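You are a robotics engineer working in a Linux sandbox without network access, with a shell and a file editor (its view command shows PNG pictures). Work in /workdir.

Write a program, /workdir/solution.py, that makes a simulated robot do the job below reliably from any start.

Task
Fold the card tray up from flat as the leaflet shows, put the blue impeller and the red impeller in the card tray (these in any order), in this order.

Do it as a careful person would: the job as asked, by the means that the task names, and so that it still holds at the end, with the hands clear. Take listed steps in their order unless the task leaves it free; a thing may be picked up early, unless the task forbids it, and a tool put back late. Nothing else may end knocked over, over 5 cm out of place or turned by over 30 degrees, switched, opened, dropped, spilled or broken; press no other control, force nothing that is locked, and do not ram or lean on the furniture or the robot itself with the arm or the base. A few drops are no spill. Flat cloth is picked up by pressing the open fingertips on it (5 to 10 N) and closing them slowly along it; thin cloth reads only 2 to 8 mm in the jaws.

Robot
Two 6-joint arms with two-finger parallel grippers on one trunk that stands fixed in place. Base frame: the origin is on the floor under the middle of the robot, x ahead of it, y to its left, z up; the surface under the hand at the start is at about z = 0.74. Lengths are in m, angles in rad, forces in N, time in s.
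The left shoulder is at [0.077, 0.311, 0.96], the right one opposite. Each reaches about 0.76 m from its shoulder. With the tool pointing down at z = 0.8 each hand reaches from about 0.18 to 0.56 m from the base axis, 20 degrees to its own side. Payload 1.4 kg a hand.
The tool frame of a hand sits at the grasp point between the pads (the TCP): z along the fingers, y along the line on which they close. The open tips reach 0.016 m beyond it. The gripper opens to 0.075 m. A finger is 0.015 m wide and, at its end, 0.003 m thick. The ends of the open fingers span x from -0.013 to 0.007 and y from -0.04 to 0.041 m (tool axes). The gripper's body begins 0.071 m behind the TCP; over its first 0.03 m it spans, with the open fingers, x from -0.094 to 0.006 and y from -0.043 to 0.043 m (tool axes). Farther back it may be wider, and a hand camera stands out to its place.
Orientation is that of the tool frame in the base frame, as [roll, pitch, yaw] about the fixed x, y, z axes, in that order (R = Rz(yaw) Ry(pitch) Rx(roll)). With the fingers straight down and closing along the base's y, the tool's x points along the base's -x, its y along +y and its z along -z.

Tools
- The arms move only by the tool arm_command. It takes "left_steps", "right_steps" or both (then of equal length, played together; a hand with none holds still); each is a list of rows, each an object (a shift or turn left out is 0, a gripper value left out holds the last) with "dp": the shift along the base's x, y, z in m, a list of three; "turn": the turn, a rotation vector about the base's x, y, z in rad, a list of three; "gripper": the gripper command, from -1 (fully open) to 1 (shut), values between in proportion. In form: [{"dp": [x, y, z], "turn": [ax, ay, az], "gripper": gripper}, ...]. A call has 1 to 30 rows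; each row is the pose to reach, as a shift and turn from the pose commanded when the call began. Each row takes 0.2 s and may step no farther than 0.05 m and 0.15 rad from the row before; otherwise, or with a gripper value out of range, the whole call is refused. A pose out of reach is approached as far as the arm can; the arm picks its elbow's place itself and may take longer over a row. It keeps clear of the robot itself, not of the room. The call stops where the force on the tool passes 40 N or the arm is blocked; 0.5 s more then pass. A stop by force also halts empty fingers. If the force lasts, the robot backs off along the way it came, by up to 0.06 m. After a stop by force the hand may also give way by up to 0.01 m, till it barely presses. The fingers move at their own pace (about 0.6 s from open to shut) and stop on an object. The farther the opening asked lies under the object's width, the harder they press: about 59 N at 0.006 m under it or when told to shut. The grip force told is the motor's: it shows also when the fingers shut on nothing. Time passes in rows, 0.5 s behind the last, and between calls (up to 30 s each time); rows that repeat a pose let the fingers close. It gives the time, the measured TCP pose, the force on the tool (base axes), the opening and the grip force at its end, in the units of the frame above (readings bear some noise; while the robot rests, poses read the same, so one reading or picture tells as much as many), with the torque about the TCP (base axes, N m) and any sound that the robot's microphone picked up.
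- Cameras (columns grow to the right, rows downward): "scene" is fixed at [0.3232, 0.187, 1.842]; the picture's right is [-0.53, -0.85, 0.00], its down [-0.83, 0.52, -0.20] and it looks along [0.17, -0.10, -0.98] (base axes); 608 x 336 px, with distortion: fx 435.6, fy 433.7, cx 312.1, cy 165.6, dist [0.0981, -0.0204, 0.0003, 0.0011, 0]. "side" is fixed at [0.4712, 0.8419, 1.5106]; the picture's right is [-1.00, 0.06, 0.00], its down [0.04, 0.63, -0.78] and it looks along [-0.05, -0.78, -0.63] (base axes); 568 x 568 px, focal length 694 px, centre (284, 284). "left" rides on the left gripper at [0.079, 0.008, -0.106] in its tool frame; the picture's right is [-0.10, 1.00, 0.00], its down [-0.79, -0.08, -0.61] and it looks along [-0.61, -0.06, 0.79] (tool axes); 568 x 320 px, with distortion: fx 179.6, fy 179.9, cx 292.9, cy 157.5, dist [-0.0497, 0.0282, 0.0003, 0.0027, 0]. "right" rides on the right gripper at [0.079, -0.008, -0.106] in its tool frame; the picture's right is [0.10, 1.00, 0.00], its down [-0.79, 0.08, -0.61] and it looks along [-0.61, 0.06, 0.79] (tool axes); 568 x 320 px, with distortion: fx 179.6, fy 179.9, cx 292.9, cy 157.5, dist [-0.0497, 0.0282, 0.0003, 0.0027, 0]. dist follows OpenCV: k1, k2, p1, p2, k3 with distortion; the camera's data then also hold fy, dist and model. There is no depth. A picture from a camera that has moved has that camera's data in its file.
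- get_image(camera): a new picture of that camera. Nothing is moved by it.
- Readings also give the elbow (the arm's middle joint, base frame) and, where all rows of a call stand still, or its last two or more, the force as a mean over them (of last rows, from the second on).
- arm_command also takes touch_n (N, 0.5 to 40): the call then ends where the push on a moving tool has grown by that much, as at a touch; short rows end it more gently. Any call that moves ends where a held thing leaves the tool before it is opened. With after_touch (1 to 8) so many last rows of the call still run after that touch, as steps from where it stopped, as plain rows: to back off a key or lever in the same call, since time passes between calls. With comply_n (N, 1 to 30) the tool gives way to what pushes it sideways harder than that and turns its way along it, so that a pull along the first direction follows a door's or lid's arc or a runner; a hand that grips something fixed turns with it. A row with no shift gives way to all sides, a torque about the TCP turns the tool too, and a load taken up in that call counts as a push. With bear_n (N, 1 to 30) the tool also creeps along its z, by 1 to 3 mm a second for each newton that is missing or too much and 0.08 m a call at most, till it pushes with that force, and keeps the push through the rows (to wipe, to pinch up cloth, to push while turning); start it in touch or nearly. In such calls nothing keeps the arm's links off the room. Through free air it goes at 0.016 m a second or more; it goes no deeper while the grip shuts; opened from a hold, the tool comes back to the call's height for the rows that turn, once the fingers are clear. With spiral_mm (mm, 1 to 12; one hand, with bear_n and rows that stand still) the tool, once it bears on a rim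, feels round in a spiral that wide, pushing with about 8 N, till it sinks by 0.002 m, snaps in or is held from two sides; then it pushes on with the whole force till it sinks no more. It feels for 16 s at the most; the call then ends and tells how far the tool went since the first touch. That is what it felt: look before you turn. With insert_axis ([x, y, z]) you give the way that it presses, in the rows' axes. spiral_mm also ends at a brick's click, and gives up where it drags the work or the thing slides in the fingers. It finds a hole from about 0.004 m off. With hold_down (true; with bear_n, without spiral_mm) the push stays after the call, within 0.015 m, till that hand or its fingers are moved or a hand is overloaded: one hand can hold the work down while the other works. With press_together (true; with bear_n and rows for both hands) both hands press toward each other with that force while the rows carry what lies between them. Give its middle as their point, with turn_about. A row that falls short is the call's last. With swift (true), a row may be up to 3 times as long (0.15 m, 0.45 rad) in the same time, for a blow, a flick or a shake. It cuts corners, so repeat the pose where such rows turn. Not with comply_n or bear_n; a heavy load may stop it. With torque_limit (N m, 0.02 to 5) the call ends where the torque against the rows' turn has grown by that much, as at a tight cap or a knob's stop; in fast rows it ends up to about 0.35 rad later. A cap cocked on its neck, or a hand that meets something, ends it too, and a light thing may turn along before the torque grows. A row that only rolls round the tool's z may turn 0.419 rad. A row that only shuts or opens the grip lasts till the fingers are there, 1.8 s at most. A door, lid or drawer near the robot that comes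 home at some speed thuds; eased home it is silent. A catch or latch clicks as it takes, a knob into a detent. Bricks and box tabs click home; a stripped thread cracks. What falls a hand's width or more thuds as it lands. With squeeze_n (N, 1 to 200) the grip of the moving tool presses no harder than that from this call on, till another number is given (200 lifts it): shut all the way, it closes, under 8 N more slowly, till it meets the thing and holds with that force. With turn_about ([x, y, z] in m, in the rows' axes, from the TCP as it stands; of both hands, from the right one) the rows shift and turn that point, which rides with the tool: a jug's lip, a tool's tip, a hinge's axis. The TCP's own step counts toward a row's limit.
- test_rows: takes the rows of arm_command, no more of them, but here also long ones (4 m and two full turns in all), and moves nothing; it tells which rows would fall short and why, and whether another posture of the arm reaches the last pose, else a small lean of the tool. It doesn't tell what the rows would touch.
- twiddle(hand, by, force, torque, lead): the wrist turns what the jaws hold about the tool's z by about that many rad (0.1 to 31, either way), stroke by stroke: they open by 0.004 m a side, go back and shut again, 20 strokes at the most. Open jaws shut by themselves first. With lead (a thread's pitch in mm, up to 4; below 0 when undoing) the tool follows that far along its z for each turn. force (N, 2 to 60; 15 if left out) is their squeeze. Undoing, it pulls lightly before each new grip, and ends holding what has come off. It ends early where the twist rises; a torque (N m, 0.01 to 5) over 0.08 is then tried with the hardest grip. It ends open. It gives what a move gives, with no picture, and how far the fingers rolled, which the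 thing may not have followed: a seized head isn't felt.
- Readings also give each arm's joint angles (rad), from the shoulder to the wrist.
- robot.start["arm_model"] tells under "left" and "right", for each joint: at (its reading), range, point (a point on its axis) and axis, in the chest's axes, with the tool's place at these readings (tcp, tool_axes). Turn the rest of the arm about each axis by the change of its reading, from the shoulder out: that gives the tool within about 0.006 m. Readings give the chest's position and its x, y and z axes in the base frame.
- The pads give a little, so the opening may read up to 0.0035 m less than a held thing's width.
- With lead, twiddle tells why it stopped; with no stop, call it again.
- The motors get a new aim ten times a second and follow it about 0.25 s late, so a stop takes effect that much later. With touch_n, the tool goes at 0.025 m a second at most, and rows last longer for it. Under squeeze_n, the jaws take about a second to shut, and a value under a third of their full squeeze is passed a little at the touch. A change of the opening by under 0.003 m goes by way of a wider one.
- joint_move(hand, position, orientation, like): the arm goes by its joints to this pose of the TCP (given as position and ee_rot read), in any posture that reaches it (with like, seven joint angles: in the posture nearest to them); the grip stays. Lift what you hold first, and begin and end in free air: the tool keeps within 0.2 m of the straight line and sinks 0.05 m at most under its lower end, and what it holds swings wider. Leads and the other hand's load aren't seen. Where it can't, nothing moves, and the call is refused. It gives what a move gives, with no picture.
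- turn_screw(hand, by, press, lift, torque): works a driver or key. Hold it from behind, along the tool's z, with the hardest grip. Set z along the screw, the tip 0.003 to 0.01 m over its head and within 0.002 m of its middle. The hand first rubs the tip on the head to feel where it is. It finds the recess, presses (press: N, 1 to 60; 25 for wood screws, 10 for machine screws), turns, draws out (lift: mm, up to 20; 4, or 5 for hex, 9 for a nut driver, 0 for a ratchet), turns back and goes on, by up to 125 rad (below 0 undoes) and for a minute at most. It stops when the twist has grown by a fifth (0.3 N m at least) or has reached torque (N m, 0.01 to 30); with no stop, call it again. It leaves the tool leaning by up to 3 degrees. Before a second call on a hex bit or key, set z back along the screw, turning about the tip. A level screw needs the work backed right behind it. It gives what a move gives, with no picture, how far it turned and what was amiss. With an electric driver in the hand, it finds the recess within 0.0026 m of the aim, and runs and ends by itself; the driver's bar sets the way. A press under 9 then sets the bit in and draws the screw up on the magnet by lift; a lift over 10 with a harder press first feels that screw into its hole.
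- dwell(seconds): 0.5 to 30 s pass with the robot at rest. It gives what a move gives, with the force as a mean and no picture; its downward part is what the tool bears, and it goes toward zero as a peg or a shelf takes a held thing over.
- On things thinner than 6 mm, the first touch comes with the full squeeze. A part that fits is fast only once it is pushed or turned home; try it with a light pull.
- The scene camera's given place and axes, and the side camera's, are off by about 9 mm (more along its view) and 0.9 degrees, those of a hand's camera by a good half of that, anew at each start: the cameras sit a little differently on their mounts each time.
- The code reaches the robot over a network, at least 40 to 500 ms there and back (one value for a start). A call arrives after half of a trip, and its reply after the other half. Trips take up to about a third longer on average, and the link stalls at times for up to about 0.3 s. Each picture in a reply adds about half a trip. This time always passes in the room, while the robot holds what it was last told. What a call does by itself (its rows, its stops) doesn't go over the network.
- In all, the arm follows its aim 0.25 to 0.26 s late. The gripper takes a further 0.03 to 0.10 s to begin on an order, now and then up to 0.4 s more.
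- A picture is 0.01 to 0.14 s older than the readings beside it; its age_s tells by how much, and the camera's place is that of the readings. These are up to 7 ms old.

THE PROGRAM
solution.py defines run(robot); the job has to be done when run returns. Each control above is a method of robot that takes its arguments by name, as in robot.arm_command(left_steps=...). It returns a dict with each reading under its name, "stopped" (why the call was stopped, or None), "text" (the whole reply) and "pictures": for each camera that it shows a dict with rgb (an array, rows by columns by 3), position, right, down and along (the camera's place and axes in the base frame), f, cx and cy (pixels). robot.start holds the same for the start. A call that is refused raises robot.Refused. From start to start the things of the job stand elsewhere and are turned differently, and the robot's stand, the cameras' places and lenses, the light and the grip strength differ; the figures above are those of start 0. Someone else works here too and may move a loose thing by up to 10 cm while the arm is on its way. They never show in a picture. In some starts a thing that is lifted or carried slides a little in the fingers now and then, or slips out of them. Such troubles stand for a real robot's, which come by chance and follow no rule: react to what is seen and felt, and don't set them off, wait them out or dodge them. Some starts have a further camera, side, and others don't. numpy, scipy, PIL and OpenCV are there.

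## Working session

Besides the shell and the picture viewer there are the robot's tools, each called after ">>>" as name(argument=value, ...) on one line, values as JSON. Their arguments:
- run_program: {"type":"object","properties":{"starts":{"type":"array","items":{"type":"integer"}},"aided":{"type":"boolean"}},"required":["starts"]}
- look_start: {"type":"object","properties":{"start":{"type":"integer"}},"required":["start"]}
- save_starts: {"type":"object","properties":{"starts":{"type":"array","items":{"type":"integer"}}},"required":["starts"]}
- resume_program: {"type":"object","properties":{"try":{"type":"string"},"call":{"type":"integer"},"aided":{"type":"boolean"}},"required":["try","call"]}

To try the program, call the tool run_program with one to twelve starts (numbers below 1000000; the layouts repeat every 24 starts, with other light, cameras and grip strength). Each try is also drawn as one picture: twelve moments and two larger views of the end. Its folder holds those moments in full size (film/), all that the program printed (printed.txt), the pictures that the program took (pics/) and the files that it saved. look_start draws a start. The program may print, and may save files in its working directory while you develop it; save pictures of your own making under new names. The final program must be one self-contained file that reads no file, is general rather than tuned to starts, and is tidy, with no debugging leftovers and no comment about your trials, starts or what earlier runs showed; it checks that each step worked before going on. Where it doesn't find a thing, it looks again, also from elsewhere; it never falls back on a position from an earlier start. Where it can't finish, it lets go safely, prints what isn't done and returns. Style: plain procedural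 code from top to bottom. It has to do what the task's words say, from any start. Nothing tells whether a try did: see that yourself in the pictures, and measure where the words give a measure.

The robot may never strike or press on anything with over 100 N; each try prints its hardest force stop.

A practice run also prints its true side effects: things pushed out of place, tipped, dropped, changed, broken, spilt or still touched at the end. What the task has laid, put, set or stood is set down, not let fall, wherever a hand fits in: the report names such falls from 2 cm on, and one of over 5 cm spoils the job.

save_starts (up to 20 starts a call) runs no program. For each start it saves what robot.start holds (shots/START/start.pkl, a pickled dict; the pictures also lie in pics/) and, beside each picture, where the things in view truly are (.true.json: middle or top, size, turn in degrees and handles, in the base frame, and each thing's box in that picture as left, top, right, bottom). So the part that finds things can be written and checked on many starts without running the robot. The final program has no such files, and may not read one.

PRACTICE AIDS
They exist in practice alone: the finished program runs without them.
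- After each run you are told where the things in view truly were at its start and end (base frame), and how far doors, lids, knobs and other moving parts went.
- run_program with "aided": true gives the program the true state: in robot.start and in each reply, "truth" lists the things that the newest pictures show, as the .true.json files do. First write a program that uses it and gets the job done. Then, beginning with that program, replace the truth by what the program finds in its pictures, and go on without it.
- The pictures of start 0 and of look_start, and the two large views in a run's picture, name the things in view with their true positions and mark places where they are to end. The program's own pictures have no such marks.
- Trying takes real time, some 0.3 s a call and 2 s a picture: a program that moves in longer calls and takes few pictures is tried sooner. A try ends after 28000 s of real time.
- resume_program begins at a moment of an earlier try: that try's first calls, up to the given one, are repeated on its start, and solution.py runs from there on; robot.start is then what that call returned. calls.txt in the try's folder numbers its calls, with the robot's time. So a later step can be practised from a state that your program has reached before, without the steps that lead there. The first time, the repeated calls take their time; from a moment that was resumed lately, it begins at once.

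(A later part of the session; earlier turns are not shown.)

```bash
cd /workdir && ls && ls src dev && wc -l src/* dev/*.py && cat src/a_kin.py
```

```text
dev
mont.py
pics
runs
shots
solution.py
src
start0
v
dev:
base.py
cal1.py
cal2.py
e1.py
e10.py
e11.py
e12.py
e13.py
e14.py
e15.py
e2.py
e3.py
e4.py
e5.py
e6.py
e7.py
e8.py
e9.py
fr.py
fr2.py
k0.py
kin.py
mk.py
mot.py
p1.py
rect.py
sk.py
t_map.py
topdown.py
vis0.py

src:
a_kin.py
b_card.py
c_map.py
  162 src/a_kin.py
  267 src/b_card.py
  122 src/c_map.py
   37 dev/base.py
   16 dev/cal1.py
   30 dev/cal2.py
   24 dev/e1.py
   26 dev/e10.py
   25 dev/e11.py
   16 dev/e12.py
   13 dev/e13.py
   13 dev/e14.py
   23 dev/e15.py
   47 dev/e2.py
   24 dev/e3.py
   22 dev/e4.py
   24 dev/e5.py
   36 dev/e6.py
   29 dev/e7.py
   35 dev/e8.py
   32 dev/e9.py
   19 dev/fr.py
   12 dev/fr2.py
   29 dev/k0.py
   40 dev/kin.py
   15 dev/mk.py
  187 dev/mot.py
   14 dev/p1.py
   13 dev/rect.py
  216 dev/sk.py
   27 dev/t_map.py
   23 dev/topdown.py
   54 dev/vis0.py
 1672 total
"""Fold the card tray as the leaflet shows, then put both impellers into it.

Lengths are in metres and angles in radians, except in the hand paths, which
are written in millimetres and degrees in the frame of one side of the tray.
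"""
import itertools

import cv2
import numpy as np
from scipy.ndimage import map_coordinates
from scipy.optimize import least_squares
from scipy.spatial.transform import Rotation

HANDS = ('left', 'right')
OTHER = {'left': 'right', 'right': 'left'}
TABLE = 0.74
UP = np.array([0.0, 0.0, 1.0])

S = {}  # all that the program knows about the robot and the things


class Trouble(Exception):
    """A step did not go as it should."""


# ---------------------------------------------------------------- the arms

SHOULDER = {'left': np.array([0.06, 0.3, 0.96]), 'right': np.array([0.06, -0.3, 0.96])}
UPPER_ARM, FOREARM, FOREARM_BEND = 0.264, np.hypot(0.245, 0.06), np.arctan2(0.06, 0.245)
LINKS = np.array([[0, 0, 0], [0.02, 0, 0], [0, 0, 0.264], [0.245, 0, 0.06], [0, 0, -0.074], [0, 0, 0]])
AXES = (2, 1, 1, 1, 0, 2)
ZERO = np.array([0, 0, np.pi / 2, np.pi / 2, 0, 0])
WRIST = np.array([-0.044, 0, -0.1663])  # in the tool frame
DOWN = np.diag([-1.0, 1.0, -1.0])
LOW = np.array([-2.5, -1.5359, 0.0349, -1.5359, -1.5359, -2.0595])
HIGH = np.array([2.5, 2.0595, 3.0543, 1.5359, 1.5359, 2.0595])
STIFFNESS = np.array([80, 80, 80, 10, 10, 10.0])
STICTION = np.array([0.005, 0.015, 0.010, 0.009, 0.008, 0.008])
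SAG = np.array([0, 0.0007, 0.0003, 0.009, 0.009, 0])  # bending that the motors don't read, rad per N m
MASSES = ((1, (0, 0, 0.13), 1.47), (2, (0.12, 0, 0.055), 0.98), (3, (0, 0, -0.05), 0.47),
          (4, (0, 0, -0.01), 0.4), (5, (0, 0, -0.07), 0.7))
# Errors of an arm: joint offsets, place of its foot, shift and turn of its camera, share of sag.
ARM_ERROR = np.array([0.02] * 3 + [0.035] * 3 + [0.003] * 3 + [0.004] * 3 + [0.008] * 3 + [0.3])


def sind(a):
    return np.sin(np.radians(a))


def cosd(a):
    return np.cos(np.radians(a))


def unit(v):
    return v / (np.linalg.norm(v, axis=-1, keepdims=True) + 1e-12)


def rot(axis, angle):
    c, s = np.cos(angle), np.sin(angle)
    i, j = (axis + 1) % 3, (axis + 2) % 3
    R = np.zeros(np.shape(angle) + (3, 3))
    R[..., axis, axis], R[..., i, i], R[..., j, j], R[..., i, j], R[..., j, i] = 1, c, c, -s, s
    return R


def turn(vector):
    return Rotation.from_rotvec(vector).as_matrix()


def turn_between(R0, R1):
    return Rotation.from_matrix(R1 @ np.swapaxes(R0, -1, -2)).as_rotvec()


def apply(R, v):
    return (R @ np.asarray(v, float)[..., None])[..., 0]


def facing(yaw, pitch, roll=0):
    """Fingers down, the hand heading along yaw with its tips pitched ahead (degrees)."""
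    return rot(2, np.radians(yaw)) @ rot(1, -np.radians(pitch)) @ rot(0, np.radians(roll)) @ DOWN


def links(hand, q):
    """Place and axes of each joint, and last of the tool."""
    p, R, frames = SHOULDER[hand], np.eye(3), []
    for j in range(6):
        p = p + R @ LINKS[j]
        R = R @ rot(AXES[j], q[..., j] - ZERO[j])
        frames.append((p, R))
    return frames + [(p - R @ DOWN @ WRIST, R @ DOWN)]


def solve(hand, p, R):
    """Joint angles for a tool pose, and the length that the arm has to spare."""
    w = p + R @ WRIST - SHOULDER[hand]
    yaw = np.arctan2(w[..., 1], w[..., 0])
    M = rot(2, -yaw) @ R @ DOWN
    pitch = np.arctan2(M[..., 0, 2], M[..., 2, 2])
    r = np.hypot(w[..., 0], w[..., 1]) - 0.02 + 0.074 * np.sin(pitch)
    z = w[..., 2] + 0.074 * np.cos(pitch)
    d = np.hypot(r, z)
    lift = np.arctan2(r, z) - np.arccos(np.clip((UPPER_ARM**2 + d * d - FOREARM**2) / (2 * UPPER_ARM * d), -1, 1))
    elbow = np.arccos(np.clip((d * d - UPPER_ARM**2 - FOREARM**2) / (2 * UPPER_ARM * FOREARM), -1, 1)) + FOREARM_BEND
    q = [yaw, lift, elbow, pitch - lift - elbow + np.pi,
         -np.arcsin(np.clip(M[..., 1, 2], -1, 1)), np.arctan2(M[..., 1, 0], M[..., 1, 1])]
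    return np.stack(q, -1), UPPER_ARM + FOREARM - d


def jacobian(hand, q, tip):
    frames = links(hand, q)
    point = frames[6][0] + frames[6][1] @ tip
    return np.array([np.cross(R[:, axis], point - p) for (p, R), axis in zip(frames, AXES)]).T


def joint_error(hand, q, error):
    """How far the joints truly stand from their readings."""
    frames = links(hand, q)
    weight = np.zeros(q.shape)
    for link, centre, mass in MASSES:
        for j in range(1, min(link, 4) + 1):
            lever = frames[link][0] + frames[link][1] @ centre - frames[j][0]
            axis = frames[j][1][..., AXES[j]]
            weight[..., j] += 9.81 * mass * (axis[..., 1] * lever[..., 0] - axis[..., 0] * lever[..., 1])
    return error[:6] + (1 + error[15]) * SAG * weight


def true_pose(hand, q, error=None):
    error = S['error'][hand] if error is None else error
    p, R = links(hand, q + joint_error(hand, q, error))[6]
    return p + error[6:9], R


def true_joints(hand, p, R):
    """The readings at which the tool truly has this pose."""
    error = S['error'][hand]
    q, spare = solve(hand, p - error[6:9], R)
    q = q - joint_error(hand, q, error)
    if np.any(spare < 0) or np.any(q < LOW) or np.any(q > HIGH):
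        raise Trouble(f'the {hand} hand cannot reach there')
    return q


def read_pose(hand, reply):
    return np.array(reply[hand + '_position']), Rotation.from_euler('xyz', reply[hand + '_ee_rot']).as_matrix()


def hand_balls(p, R, gap):
    """Balls that cover a hand: their middles and radii."""
    y = gap * 500
    balls = np.array([[-2, y, 10, 7], [-2, -y, 10, 7], [-20, y + 6, -30, 22], [-20, -y - 6, -30, 22],
                      [-84, 36, -83, 14], [-84, -36, -83, 14], [-4, 36, -83, 14], [-4, -36, -83, 14],
                      [82, 0, -110, 20], [-44, 0, -120, 42], [-44, 0, -180, 45]]) / 1000
    return p[..., None, :] + balls[:, :3] @ np.swapaxes(R, -1, -2), balls[:, 3]


def arm_balls(hand, q, gap):
    frames = links(hand, q)
    middles, radii = hand_balls(*true_pose(hand, q), gap)
    arm = np.concatenate([np.linspace(frames[j][0], frames[j + 1][0], n) for j, n in ((1, 7), (2, 7), (3, 2))])
    return np.concatenate([middles, arm]), np.concatenate([radii, np.full(len(arm), 0.05)])
```

```bash
cd /workdir && cat src/b_card.py
```

```text
# ---------------------------------------------------------------- the card and the cameras
# The sides of the tray are numbered 0 to 3; 0 and 2 are its ends. In the frame
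# of a side, n points out of the tray and t along that side. The tray's state
# is one vector: x, y and yaw, then the angle of each crease.

WALL = {1: 3, 3: 4}
EAR = {(0, 1): 5, (0, -1): 6, (2, 1): 7, (2, -1): 8}  # by end, and by the sign of t
OUTER, TOP, INNER = {0: 9, 2: 10}, {0: 11, 2: 12}, {0: 13, 2: 14}
HALF_WIDTH, WALL_HEIGHT, EAR_CREASE = 61.5, 58.0, 94.9  # mm
OUTER_CREASE, TOP_CREASE, INNER_CREASE, FLAP_END = 98.2, 156.4, 163.1, 219.0


def side_axes(side):
    return rot(2, side * np.pi / 2)


def card_panels():
    """For each panel: its parent, a point and the axis of its crease, and its flat outline."""
    def panel(parent, side, outline):
        corners = np.c_[outline, np.zeros(len(outline))] @ side_axes(side).T / 1000
        return parent, corners[0], side_axes(side) @ [0, -1, 0], corners

    def strip(n0, t0, n1, t1):
        return [(n0, -t0), (n1, -t1), (n1, t1), (n0, t0)]

    panels = {2: panel(None, 0, strip(-OUTER_CREASE, HALF_WIDTH, OUTER_CREASE, HALF_WIDTH))}
    for side, index in WALL.items():
        panels[index] = panel(2, side, strip(HALF_WIDTH, EAR_CREASE, HALF_WIDTH + WALL_HEIGHT, EAR_CREASE))
    ear = np.array([(EAR_CREASE, 63.5), (152.5, 64.5), (152.5, 101), (127.5, 115.2), (EAR_CREASE, 117.7)])
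    for (end, sign), index in EAR.items():
        panels[index] = panel(WALL[(end + sign) % 4], end, (ear * [1, sign])[::sign])
    for end in (0, 2):
        panels[OUTER[end]] = panel(2, end, strip(OUTER_CREASE, 62.7, TOP_CREASE, 62.7))
        panels[TOP[end]] = panel(OUTER[end], end, strip(TOP_CREASE, 59.3, INNER_CREASE, 59.1))
        panels[INNER[end]] = panel(TOP[end], end, strip(INNER_CREASE, 59.1, FLAP_END, 55.7))
    return panels


def card_rim():
    """Points along the panels' edges: panel, flat place, outward normal, and whether it is a cut edge."""
    rim = []
    for index, (_, _, _, corners) in PANELS.items():
        for edge, (a, b) in enumerate(zip(corners, np.roll(corners, -1, 0))):
            count = int(np.linalg.norm(b - a) / 0.006)
            for point in np.linspace(a, b, count + 2)[1:-1]:
                tab = abs(point[0]) > 0.218 and 0.017 < abs(point[1]) < 0.047
                cut = index != 2 and edge < len(corners) - 1 and not (index in WALL.values() and edge != 1)
                if not tab:
                    rim.append((index, point, unit(np.cross(b - a, UP)), cut))
    return [np.array(column) for column in zip(*rim)]


PANELS = card_panels()
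RIM_PANEL, RIM_POINT, RIM_NORMAL, RIM_CUT = card_rim()


def panel_frames(tray):
    R, p = np.zeros((15, 3, 3)), np.zeros((15, 3))
    for index, (parent, point, axis, _) in PANELS.items():
        if parent is None:
            R[index], p[index] = rot(2, tray[2]), (tray[0], tray[1], TABLE + 0.0015)
        else:
            R[index] = R[parent] @ turn(axis * tray[index])
            p[index] = p[parent] + (R[parent] - R[index]) @ point
    return R, p


def rim_points(tray, flat=RIM_POINT, panel=RIM_PANEL):
    R, p = panel_frames(tray)
    return apply(R[panel], flat) + p[panel]


def first_hit(tray, eye, points):
    """Where the rays from the eye first meet the card, as a share of the way to the points."""
    R, p = panel_frames(tray)
    first = np.full(len(points), np.inf)
    for index, (_, _, _, corners) in PANELS.items():
        start, way = (eye - p[index]) @ R[index], (points - eye) @ R[index]
        share = -start[2] / np.where(abs(way[:, 2]) < 1e-9, 1e-9, way[:, 2])
        normals = unit(np.cross(np.roll(corners, -1, 0) - corners, UP))
        inside = ((start + way * share[:, None]) @ normals.T < (corners * normals).sum(1) + 0.0012).all(1)
        first = np.where(inside & (share > 0), np.minimum(first, share), first)
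    return first


def project(view, points):
    local = (points - view['p']) @ view['R']
    depth = np.maximum(local[..., 2], 1e-3)
    x, y = local[..., 0] / depth, local[..., 1] / depth
    k1, k2, p1, p2, k3 = view['dist']
    r2 = np.minimum(x * x + y * y, 4)
    gain = 1 + r2 * (k1 + r2 * (k2 + r2 * k3))
    return np.stack([x * gain + 2 * p1 * x * y + p2 * (r2 + 2 * x * x),
                     y * gain + p1 * (r2 + 2 * y * y) + 2 * p2 * x * y], -1) * view['f'] + view['c']


def sample(image, pixels, outside=0.0):
    return map_coordinates(image, [pixels[..., 1], pixels[..., 0]], order=1, cval=outside)


def shifted(view, change):
    return {**view, 'p': view['p'] + change[:3], 'R': turn(change[3:6]) @ view['R']}


def camera_pose(hand, q, error):
    p, R = true_pose(hand, q, error)
    place, axes = S['mount'][hand]
    return p + R @ (place + error[9:12]), R @ turn(error[12:15]) @ axes


def picture_pose(picture):
    axes = np.array([picture['right'], picture['down'], picture['along']]).T
    return np.array(picture['position'], float), Rotation.from_matrix(axes).as_matrix()


def paint_hull(mask, view, points, value=0):
    points = points[(points - view['p']) @ view['R'][:, 2] > 0.01]
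    if len(points) > 2:
        cv2.fillConvexPoly(mask, cv2.convexHull(np.clip(project(view, points), -5000, 5000).astype(np.int32)), value)


def box_points(xs, ys, zs):
    return np.array(list(itertools.product(xs, ys, zs)), float)


def unhidden(view, camera):
    """Mask of the pixels that the robot does not cover."""
    mask = np.ones(view['rgb'].shape[:2], np.uint8)
    for hand in HANDS:
        p, R = true_pose(hand, S['now'][hand])
        y = finger_gap(hand) * 500
        for sign in (1, -1):
            finger = np.r_[box_points((-9, 8), (y - 2, y + 5), [18]), box_points((-60, 9), (y - 2, y + 25), [-55])]
            paint_hull(mask, view, p + finger * [1, sign, 1] @ R.T / 1000)
        paint_hull(mask, view, p + box_points((-97, 9), (-52, 52), (-55, -135)) @ R.T / 1000)
        if hand != camera:
            middles, radii = arm_balls(hand, S['now'][hand], 0)
            for middle, radius in zip(middles[8:], radii[8:]):
                paint_hull(mask, view, middle + 1.25 * radius * unit(box_points(*[(-1, 0, 1)] * 3)))
    if camera not in HANDS:
        paint_hull(mask, view, box_points((-0.16, 0.16), (-0.41, 0.41), (0.76, 0.83)))
    return cv2.erode(mask, np.ones((7, 7), np.uint8), borderValue=0).astype(np.float32)


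def make_view(camera, picture):
    """A picture with the camera's corrected pose and the colour planes used below."""
    p, R = picture_pose(picture)
    view = {'p': p, 'R': R, 'rgb': np.asarray(picture['rgb']), 'c': np.array([picture['cx'], picture['cy']]),
            'f': np.array([picture['f'], picture.get('fy', picture['f'])]), 'dist': picture.get('dist', [0] * 5)}
    if camera in HANDS:
        place, axes = S['mount'][camera]
        view['q'] = solve(camera, p - R @ axes.T @ place, R @ axes.T)[0]
        view['p'], view['R'] = camera_pose(camera, view['q'], S['error'][camera])
    else:
        view = shifted(view, S['error'][camera])
    view['log'] = np.log(cv2.GaussianBlur(view['rgb'].astype(np.float32), (0, 0), 0.6) + 6)
    view['tan'] = view['log'][..., 0] - view['log'][..., 2]
    view['free'] = unhidden(view, camera)
    return view


def contour(view, tray):
    """The card's visible edges: rim index, flat place, way outward, and whether the table lies behind."""
    R, p = panel_frames(tray)
    R, p = R[RIM_PANEL], p[RIM_PANEL]
    normal, face = apply(R, RIM_NORMAL), R[:, :, 2]
    ray = apply(R, RIM_POINT) + p - view['p']
    out = unit(np.cross(np.cross(normal, face), ray))
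    out *= np.sign((out * normal).sum(1))[:, None]
    flat = RIM_POINT + 0.0015 * np.sign((out * face).sum(1))[:, None] * UP
    points = apply(R, flat) + p
    far = np.linalg.norm(ray, axis=1)
    reach = np.maximum(0.005, 2.5 * far / view['f'][0])[:, None]
    behind = first_hit(tray, view['p'], points + out * reach)
    seen = (np.minimum(behind, first_hit(tray, view['p'], points + out * 0.002)) > 1 - 0.004 / far)
    seen &= ray @ view['R'][:, 2] > 0.03
    return np.flatnonzero(seen), flat[seen], out[seen], np.isinf(behind[seen])


def profiles(view, plane, points, out, offsets):
    """Values across the edges at these pixel offsets, with the edges' pixels and normals."""
    pixels = project(view, points)
    along = unit(project(view, points + 0.001 * unit(np.cross(out, points - view['p']))) - pixels)
    normal = along[:, ::-1] * [1, -1]
    normal *= np.sign(((project(view, points + 0.001 * out) - pixels) * normal).sum(1))[:, None]
    spots = pixels[:, None] + normal[:, None] * offsets[:, None]
    values = sum(sample(plane, spots + step * along[:, None]) for step in (-1, 0, 1)) / 3
    return values, sample(view['free'], spots) > 0.99, pixels, normal


def search_tray(view, tray, xs, ys, yaws):
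    """The pose on this grid at which the card's outline has most tan inside and least outside."""
    index, flat, out, bare = contour(view, tray)
    points = rim_points(tray, flat, RIM_PANEL[index])[bare][::3] - [tray[0], tray[1], 0]
    out = out[bare][::3] * 0.013
    tan = cv2.GaussianBlur(view['tan'], (0, 0), 0.004 * view['f'][0] / (view['p'][2] - TABLE))
    places = box_points(xs, ys, [0])
    best = (-np.inf, tray[:3])
    for yaw in yaws:
        spin = rot(2, yaw - tray[2]).T
        inner, outer = (project(view, places[:, None] + (points + sign * out) @ spin) for sign in (-1, 1))
        weight = sample(view['free'], inner) * sample(view['free'], outer)
        score = (np.clip(sample(tan, inner) - sample(tan, outer), -0.25, 0.25) * weight).mean(1)
        if score.max() > best[0]:
            best = (score.max(), np.r_[places[score.argmax(), :2], yaw])
    return np.r_[best[1], tray[3:]]


def fit_outline(view, tray, spread, widths=(14, 10, 7, 5, 3, 3)):
    """Fit the tray's state and the camera's pose, each within its spread, to the card's outline.

    Gives the state, the camera's change, the information on that change, and
    the share of the expected outline that was found."""
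    free = np.flatnonzero(spread > 0)
    start = np.r_[tray, np.zeros(6)]
    x = start.copy()
    for width in widths:
        camera = shifted(view, x[15:])
        index, flat, out, bare = contour(camera, x[:15])
        flat, panel, out = flat[bare], RIM_PANEL[index][bare], out[bare]
        offsets = np.arange(-width - 2, width + 2.1, 0.5)
        tan, clear, pixels, normal = profiles(camera, view['tan'], rim_points(x[:15], flat, panel), out, offsets)
        drop = (tan[:, :-4] - tan[:, 4:]) * (clear[:, :-4] & clear[:, 4:])
        offsets, rows = offsets[2:-2], np.arange(len(drop))
        peak = np.clip(np.argmax(drop * np.exp(-0.5 * (offsets / width)**2), 1), 1, len(offsets) - 2)
        a, b, c = drop[rows, peak - 1], drop[rows, peak], drop[rows, peak + 1]
        found = offsets[peak] + 0.25 * np.clip((a - c) / np.minimum(a - 2 * b + c, -1e-6), -2, 2)
        expected = clear[:, abs(np.arange(clear.shape[1]) - clear.shape[1] // 2) <= 6].all(1)
        good = expected & (b > 0.07)
        if good.sum() < 20:
            return tray, np.zeros(6), np.zeros((6, 6)), 0.0
        target = (pixels + normal * found[:, None])[good]

        def misfit(x):
            model = project(shifted(view, x[15:]), rim_points(x[:15], flat[good], panel[good]))
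            return ((model - target) * normal[good]).sum(1)

        for _ in range(3):
            miss = misfit(x)
            J = np.stack([(misfit(x + 1e-5 * np.eye(21)[j]) - miss) / 1e-5 for j in free], 1)
            weight = 1 / (1 + (miss / max(0.6, width / 5))**2)
            information = J.T @ (J * weight[:, None])
            x[free] -= np.linalg.solve(information + np.diag(spread[free]**-2.0),
                                       J.T @ (weight * miss) + (x - start)[free] / spread[free]**2)
    return x[:15], x[15:], information[-6:, -6:], (abs(misfit(x)) < 1.2).sum() / max(expected.sum(), 60)


def scan_crease(view, tray, index, degrees):
    """The angle of one crease at which the cut edges beyond it show best in the picture."""
    moving = [index] + [child for child, panel in PANELS.items() if panel[0] == index]
    moving += [child for child, panel in PANELS.items() if panel[0] in moving[1:]]
    scores = []
    for angle in degrees:
        trial = tray.copy()
        trial[index] = np.radians(angle)
        rim, flat, out, bare = contour(view, trial)
        own = np.isin(RIM_PANEL[rim], moving) & RIM_CUT[rim]
        points = rim_points(trial, flat[own], RIM_PANEL[rim][own])
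        offsets = np.arange(-2.0, 2.1)
        tan, clear, _, _ = profiles(view, view['tan'], points, out[own], offsets)
        light = profiles(view, view['log'][..., 1], points, out[own], offsets)[0]
        edge = np.where(bare[own], (tan[:, :3] - tan[:, 2:]).max(1), abs(light[:, :3] - light[:, 2:]).max(1))
        clear = clear.all(1)
        scores.append((np.clip(edge, 0, 0.2) - 0.06)[clear].sum() / (clear.sum() + 6))
    return np.radians(degrees[int(np.argmax(scores))]), max(scores)
```

```bash
cd /workdir && cat src/c_map.py && cat dev/t_map.py
```

```text
# ---------------------------------------------------------------- the table and what stands on it

CELL = 0.005
MAP_X, MAP_Y = np.arange(0.05, 1.05, CELL), np.arange(-0.75, 0.75, CELL)
MAP_POINTS = box_points(MAP_X, MAP_Y, [TABLE]).reshape(len(MAP_X), len(MAP_Y), 3)
LEAFLET_HALF_WIDTH, LEAFLET_DEPTH, LEAFLET_HEIGHT = 0.21, 0.193, 0.265
IMPELLER = ((0.0, 0.028), (0.008, 0.028), (0.027, 0.017), (0.028, 0.0055), (0.047, 0.0055))  # height, radius


def map_value(grid, points):
    i = np.clip(((points[..., 0] - MAP_X[0]) / CELL + 0.5).astype(int), 0, len(MAP_X) - 1)
    j = np.clip(((points[..., 1] - MAP_Y[0]) / CELL + 0.5).astype(int), 0, len(MAP_Y) - 1)
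    return grid[i, j]


def depth_in(mask):
    return cv2.distanceTransform(mask.astype(np.uint8), cv2.DIST_L2, 5) * CELL


def table_colour(view, tray):
    """Logarithmic colour of the table around the card."""
    index, flat, out, bare = contour(view, tray)
    pixels = project(view, (rim_points(tray, flat, RIM_PANEL[index]) + 0.015 * out)[bare])
    pixels = pixels[sample(view['free'], pixels) > 0.99]
    return np.array([np.median(sample(view['log'][..., c], pixels)) for c in range(3)])


def find_leaflet(view, tray):
    """The middle of the leaflet's front foot and the way it faces: a bright, leaning sheet on the grey table."""
    white = np.clip(view['log'].min(-1) - table_colour(view, tray).min(), 0, 0.3) * view['free']
    slope = np.array([-LEAFLET_DEPTH / 2, 0, LEAFLET_HEIGHT]) / np.hypot(LEAFLET_DEPTH / 2, LEAFLET_HEIGHT)
    ts, ups = np.linspace(-0.2, 0.2, 17)[:, None] * [0, 1, 0], np.linspace(0.015, 0.15, 6)[:, None] * slope
    edge = np.array([0, LEAFLET_HALF_WIDTH, 0])
    inner = np.r_[ts + 0.009 * slope, ups + 0.955 * edge, ups - 0.955 * edge]
    outer = np.r_[ts + [0.009, 0, 0], ups + 1.05 * edge, ups - 1.05 * edge]
    places = box_points(np.arange(0.35, 0.95, 0.008), np.arange(-0.5, 0.5, 0.008), [TABLE])
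    best = (0, None)
    for yaw in np.radians(np.arange(100, 260, 3)):
        ahead = (tray[:2] - places[:, :2]) @ [np.cos(yaw), np.sin(yaw)]
        near = places[(ahead > 0.09) & (np.linalg.norm(places[:, :2] - tray[:2], axis=1) < 0.45)]
        pixels = [project(view, near[:, None] + points @ rot(2, yaw).T) for points in (inner, outer)]
        score = ((sample(white, pixels[0]) - sample(white, pixels[1])) * sample(view['free'], pixels[1])).mean(1)
        if len(near) and score.max() > best[0]:
            best = (score.max(), np.r_[near[score.argmax(), :2], yaw])
    return best[1] if best[0] > 0.04 else None


def leaflet_distance(points):
    x, y, yaw = S['leaflet']
    local = (points - [x, y, TABLE]) @ rot(2, yaw)
    half = LEAFLET_DEPTH / 2
    slant = ((abs(local[..., 0] + half) - half) * LEAFLET_HEIGHT + local[..., 2] * half) / np.hypot(half, LEAFLET_HEIGHT)
    beyond = np.maximum(abs(local[..., 1]) - LEAFLET_HALF_WIDTH, local[..., 2] - LEAFLET_HEIGHT)
    return np.where((slant > 0) & (beyond > 0), np.hypot(slant, beyond), np.maximum(slant, beyond))


def colour_mask(view, colour):
    red, green, blue = np.moveaxis(view['log'], -1, 0)
    if colour == 'red':
        return (red - green > 0.55) & (red - green > 2.2 * (green - blue))
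    return (blue - red > 0.3) & (blue - green > 0.12)


def impeller_mask(view, place):
    mask = np.zeros(view['rgb'].shape[:2], np.uint8)
    circle = rot(2, np.linspace(0, 2 * np.pi, 25))[:, :, 0]
    rings = [project(view, place + height * UP + radius * circle) for height, radius in IMPELLER]
    for pair in zip(rings, rings[1:]):
        corners = np.clip(np.concatenate(pair), -2000, 2000)
        cv2.fillConvexPoly(mask, cv2.convexHull(np.round(corners * 16).astype(np.int32)), 1, shift=4)
    return mask > 0


def find_impeller(view, colour, near, within):
    """Where the impeller of that colour stands near a place, and how well its outline fits; None if unseen."""
    count, labels, stats, middles = cv2.connectedComponentsWithStats(colour_mask(view, colour).astype(np.uint8))
    free, best = view['free'] > 0.5, None
    for label in range(1, count):
        if stats[label, cv2.CC_STAT_AREA] < 30:
            continue
        ray = view['R'] @ np.r_[(middles[label] - view['c']) / view['f'], 1]
        place = view['p'] + ray * (TABLE + 0.015 - view['p'][2]) / min(ray[2], -0.05) - 0.015 * UP
        if np.linalg.norm(place[:2] - near[:2]) > within + 0.05:
            continue
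        blob, match = (labels == label) & free, 0
        for _ in range(5):
            model = impeller_mask(view, place) & free
            if min(model.sum(), blob.sum()) < 20:
                break
            match = (model & blob).sum() / (model | blob).sum() * min(1, 1.6 * model.sum() / impeller_mask(view, place).sum())
            slope = (project(view, place + 0.001 * np.eye(3)[:2]) - project(view, place)).T / 0.001
            miss = (np.argwhere(blob).mean(0) - np.argwhere(model).mean(0))[::-1]
            place = place + np.r_[np.linalg.lstsq(slope, miss, rcond=None)[0], 0]
        if match > 0.4 and np.linalg.norm(place[:2] - near[:2]) < within and (best is None or match > best[1]):
            best = (place, match)
    return best


def map_table(view, tray):
    """Chart how far each spot lies inside the table's edge, and how far from things that stand on the table."""
    pixels = project(view, MAP_POINTS)
    colour = np.stack([sample(view['log'][..., c], pixels) for c in range(3)], -1) - table_colour(view, tray)
    seen = sample(view['free'], pixels) > 0.99
    card = np.isfinite(first_hit(tray, view['p'], MAP_POINTS.reshape(-1, 3))).reshape(seen.shape)
    contrast = np.median((colour[..., 0] - colour[..., 2])[card & seen])
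    grey = seen & (np.ptp(colour, axis=-1) < 0.4 * contrast) & (colour[..., 1] > -0.55) & (colour[..., 1] < 0.3)
    grey &= leaflet_distance(MAP_POINTS) > 0
    _, labels = cv2.connectedComponents(cv2.morphologyEx(grey.astype(np.uint8), cv2.MORPH_OPEN, np.ones((5, 5))))
    around = labels[(depth_in(~card) < 0.04) & (labels > 0)]
    top = np.isin(labels, np.flatnonzero(np.bincount(around) > 0.1 * len(around)))
    top &= np.linalg.norm(MAP_POINTS[..., :2] - tray[:2], axis=-1) < 0.55
    table = np.zeros(seen.shape, np.uint8)
    cv2.fillConvexPoly(table, cv2.convexHull(np.argwhere(top)[:, ::-1].astype(np.int32)), 1)
    S['inside'] = depth_in(table) - depth_in(1 - table)
    clutter = seen & ~grey & (S['inside'] > 0.015) & (depth_in(~card) > 0.012) & (leaflet_distance(MAP_POINTS) > 0.015)
    for name in ('red', 'blue'):
        if name in S['impeller']:
            shadow = cv2.dilate(impeller_mask(view, S['impeller'][name]).astype(np.float32), np.ones((13, 13)))
            clutter &= sample(shadow, pixels) == 0
    S['clutter'] = depth_in(1 - cv2.morphologyEx(clutter.astype(np.uint8), cv2.MORPH_OPEN, np.ones((3, 3))))


import pickle,json,glob,sys,time
ns={};exec(''.join(open('/workdir/src/'+f).read() for f in('a_kin.py','b_card.py','c_map.py')),ns);globals().update(ns)
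np.set_printoptions(precision=3,suppress=True,linewidth=200)
ns['finger_gap']=lambda h:S['reply'][h+'_finger_gap']
T=[]
for i in map(int,sys.argv[1:]):
    st=pickle.load(open(f'/workdir/shots/{i}/start.pkl','rb'));tr={}
    for f in glob.glob(f'/workdir/shots/{i}/pics/*.true.json'):
        for x in json.load(open(f))['things']: tr[x['name']]=x
    S['reply']=st;S['error']={h:np.zeros(16) for h in HANDS}|{'scene':np.zeros(6)};S['now']={h:solve(h,*read_pose(h,st))[0] for h in HANDS};S['impeller']={}
    t0=time.time();v=make_view('scene',st['pictures']['scene'])
    tray=search_tray(v,np.r_[0.45,0,np.pi/2,np.zeros(12)],np.arange(0.26,0.7,0.015),np.arange(-0.33,0.33,0.015),np.radians(np.arange(0,180,6)))
    tray,_,_,q=fit_outline(v,tray,np.r_[0.03,0.03,0.2,np.zeros(12),[0.005]*3,[0.001]*3],(6,4,3,3));t1=time.time()
    c=tr['card tray'];e=np.r_[(tray[:2]-c['centre'][:2])*1000,(np.degrees(tray[2])-c['yaw']+90)%180-90]
    S['leaflet']=L=find_leaflet(v,tray);t2=time.time();out=[]
    for n in('red','blue'):
        r=find_impeller(v,n,tray,0.6)
        if r:S['impeller'][n]=r[0];out+=[np.round((r[0][:2]-tr[n+' impeller']['centre'][:2])*1000-e[:2]),round(r[1],2)]
        else:out+=[None]
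    print(i,'card',np.round(e),round(q,2),'leaf',L,*out,'t %.1f %.1f'%(t1-t0,t2-t1))
    if L is None:continue
    map_table(v,tray)
    px=project(v,MAP_POINTS);im=np.stack([sample(v['rgb'][...,c].astype(float)*(0.5+0.5*v['free']),px) for c in(2,1,0)],-1).astype(np.uint8)
    im[abs(S['inside'])<0.006]=(0,255,0);im[(S['clutter']>0)&(S['clutter']<0.008)]=(255,0,255);im[abs(leaflet_distance(MAP_POINTS))<0.003]=(0,0,255)
    T.append(cv2.putText(im[::-1,::-1].copy(),str(i),(3,15),0,0.5,(255,255,0),2))
while len(T)%6:T.append(T[0]*0)
cv2.imwrite('/workdir/v/a.png',np.vstack([np.hstack(T[i:i+6]) for i in range(0,len(T),6)]))
```

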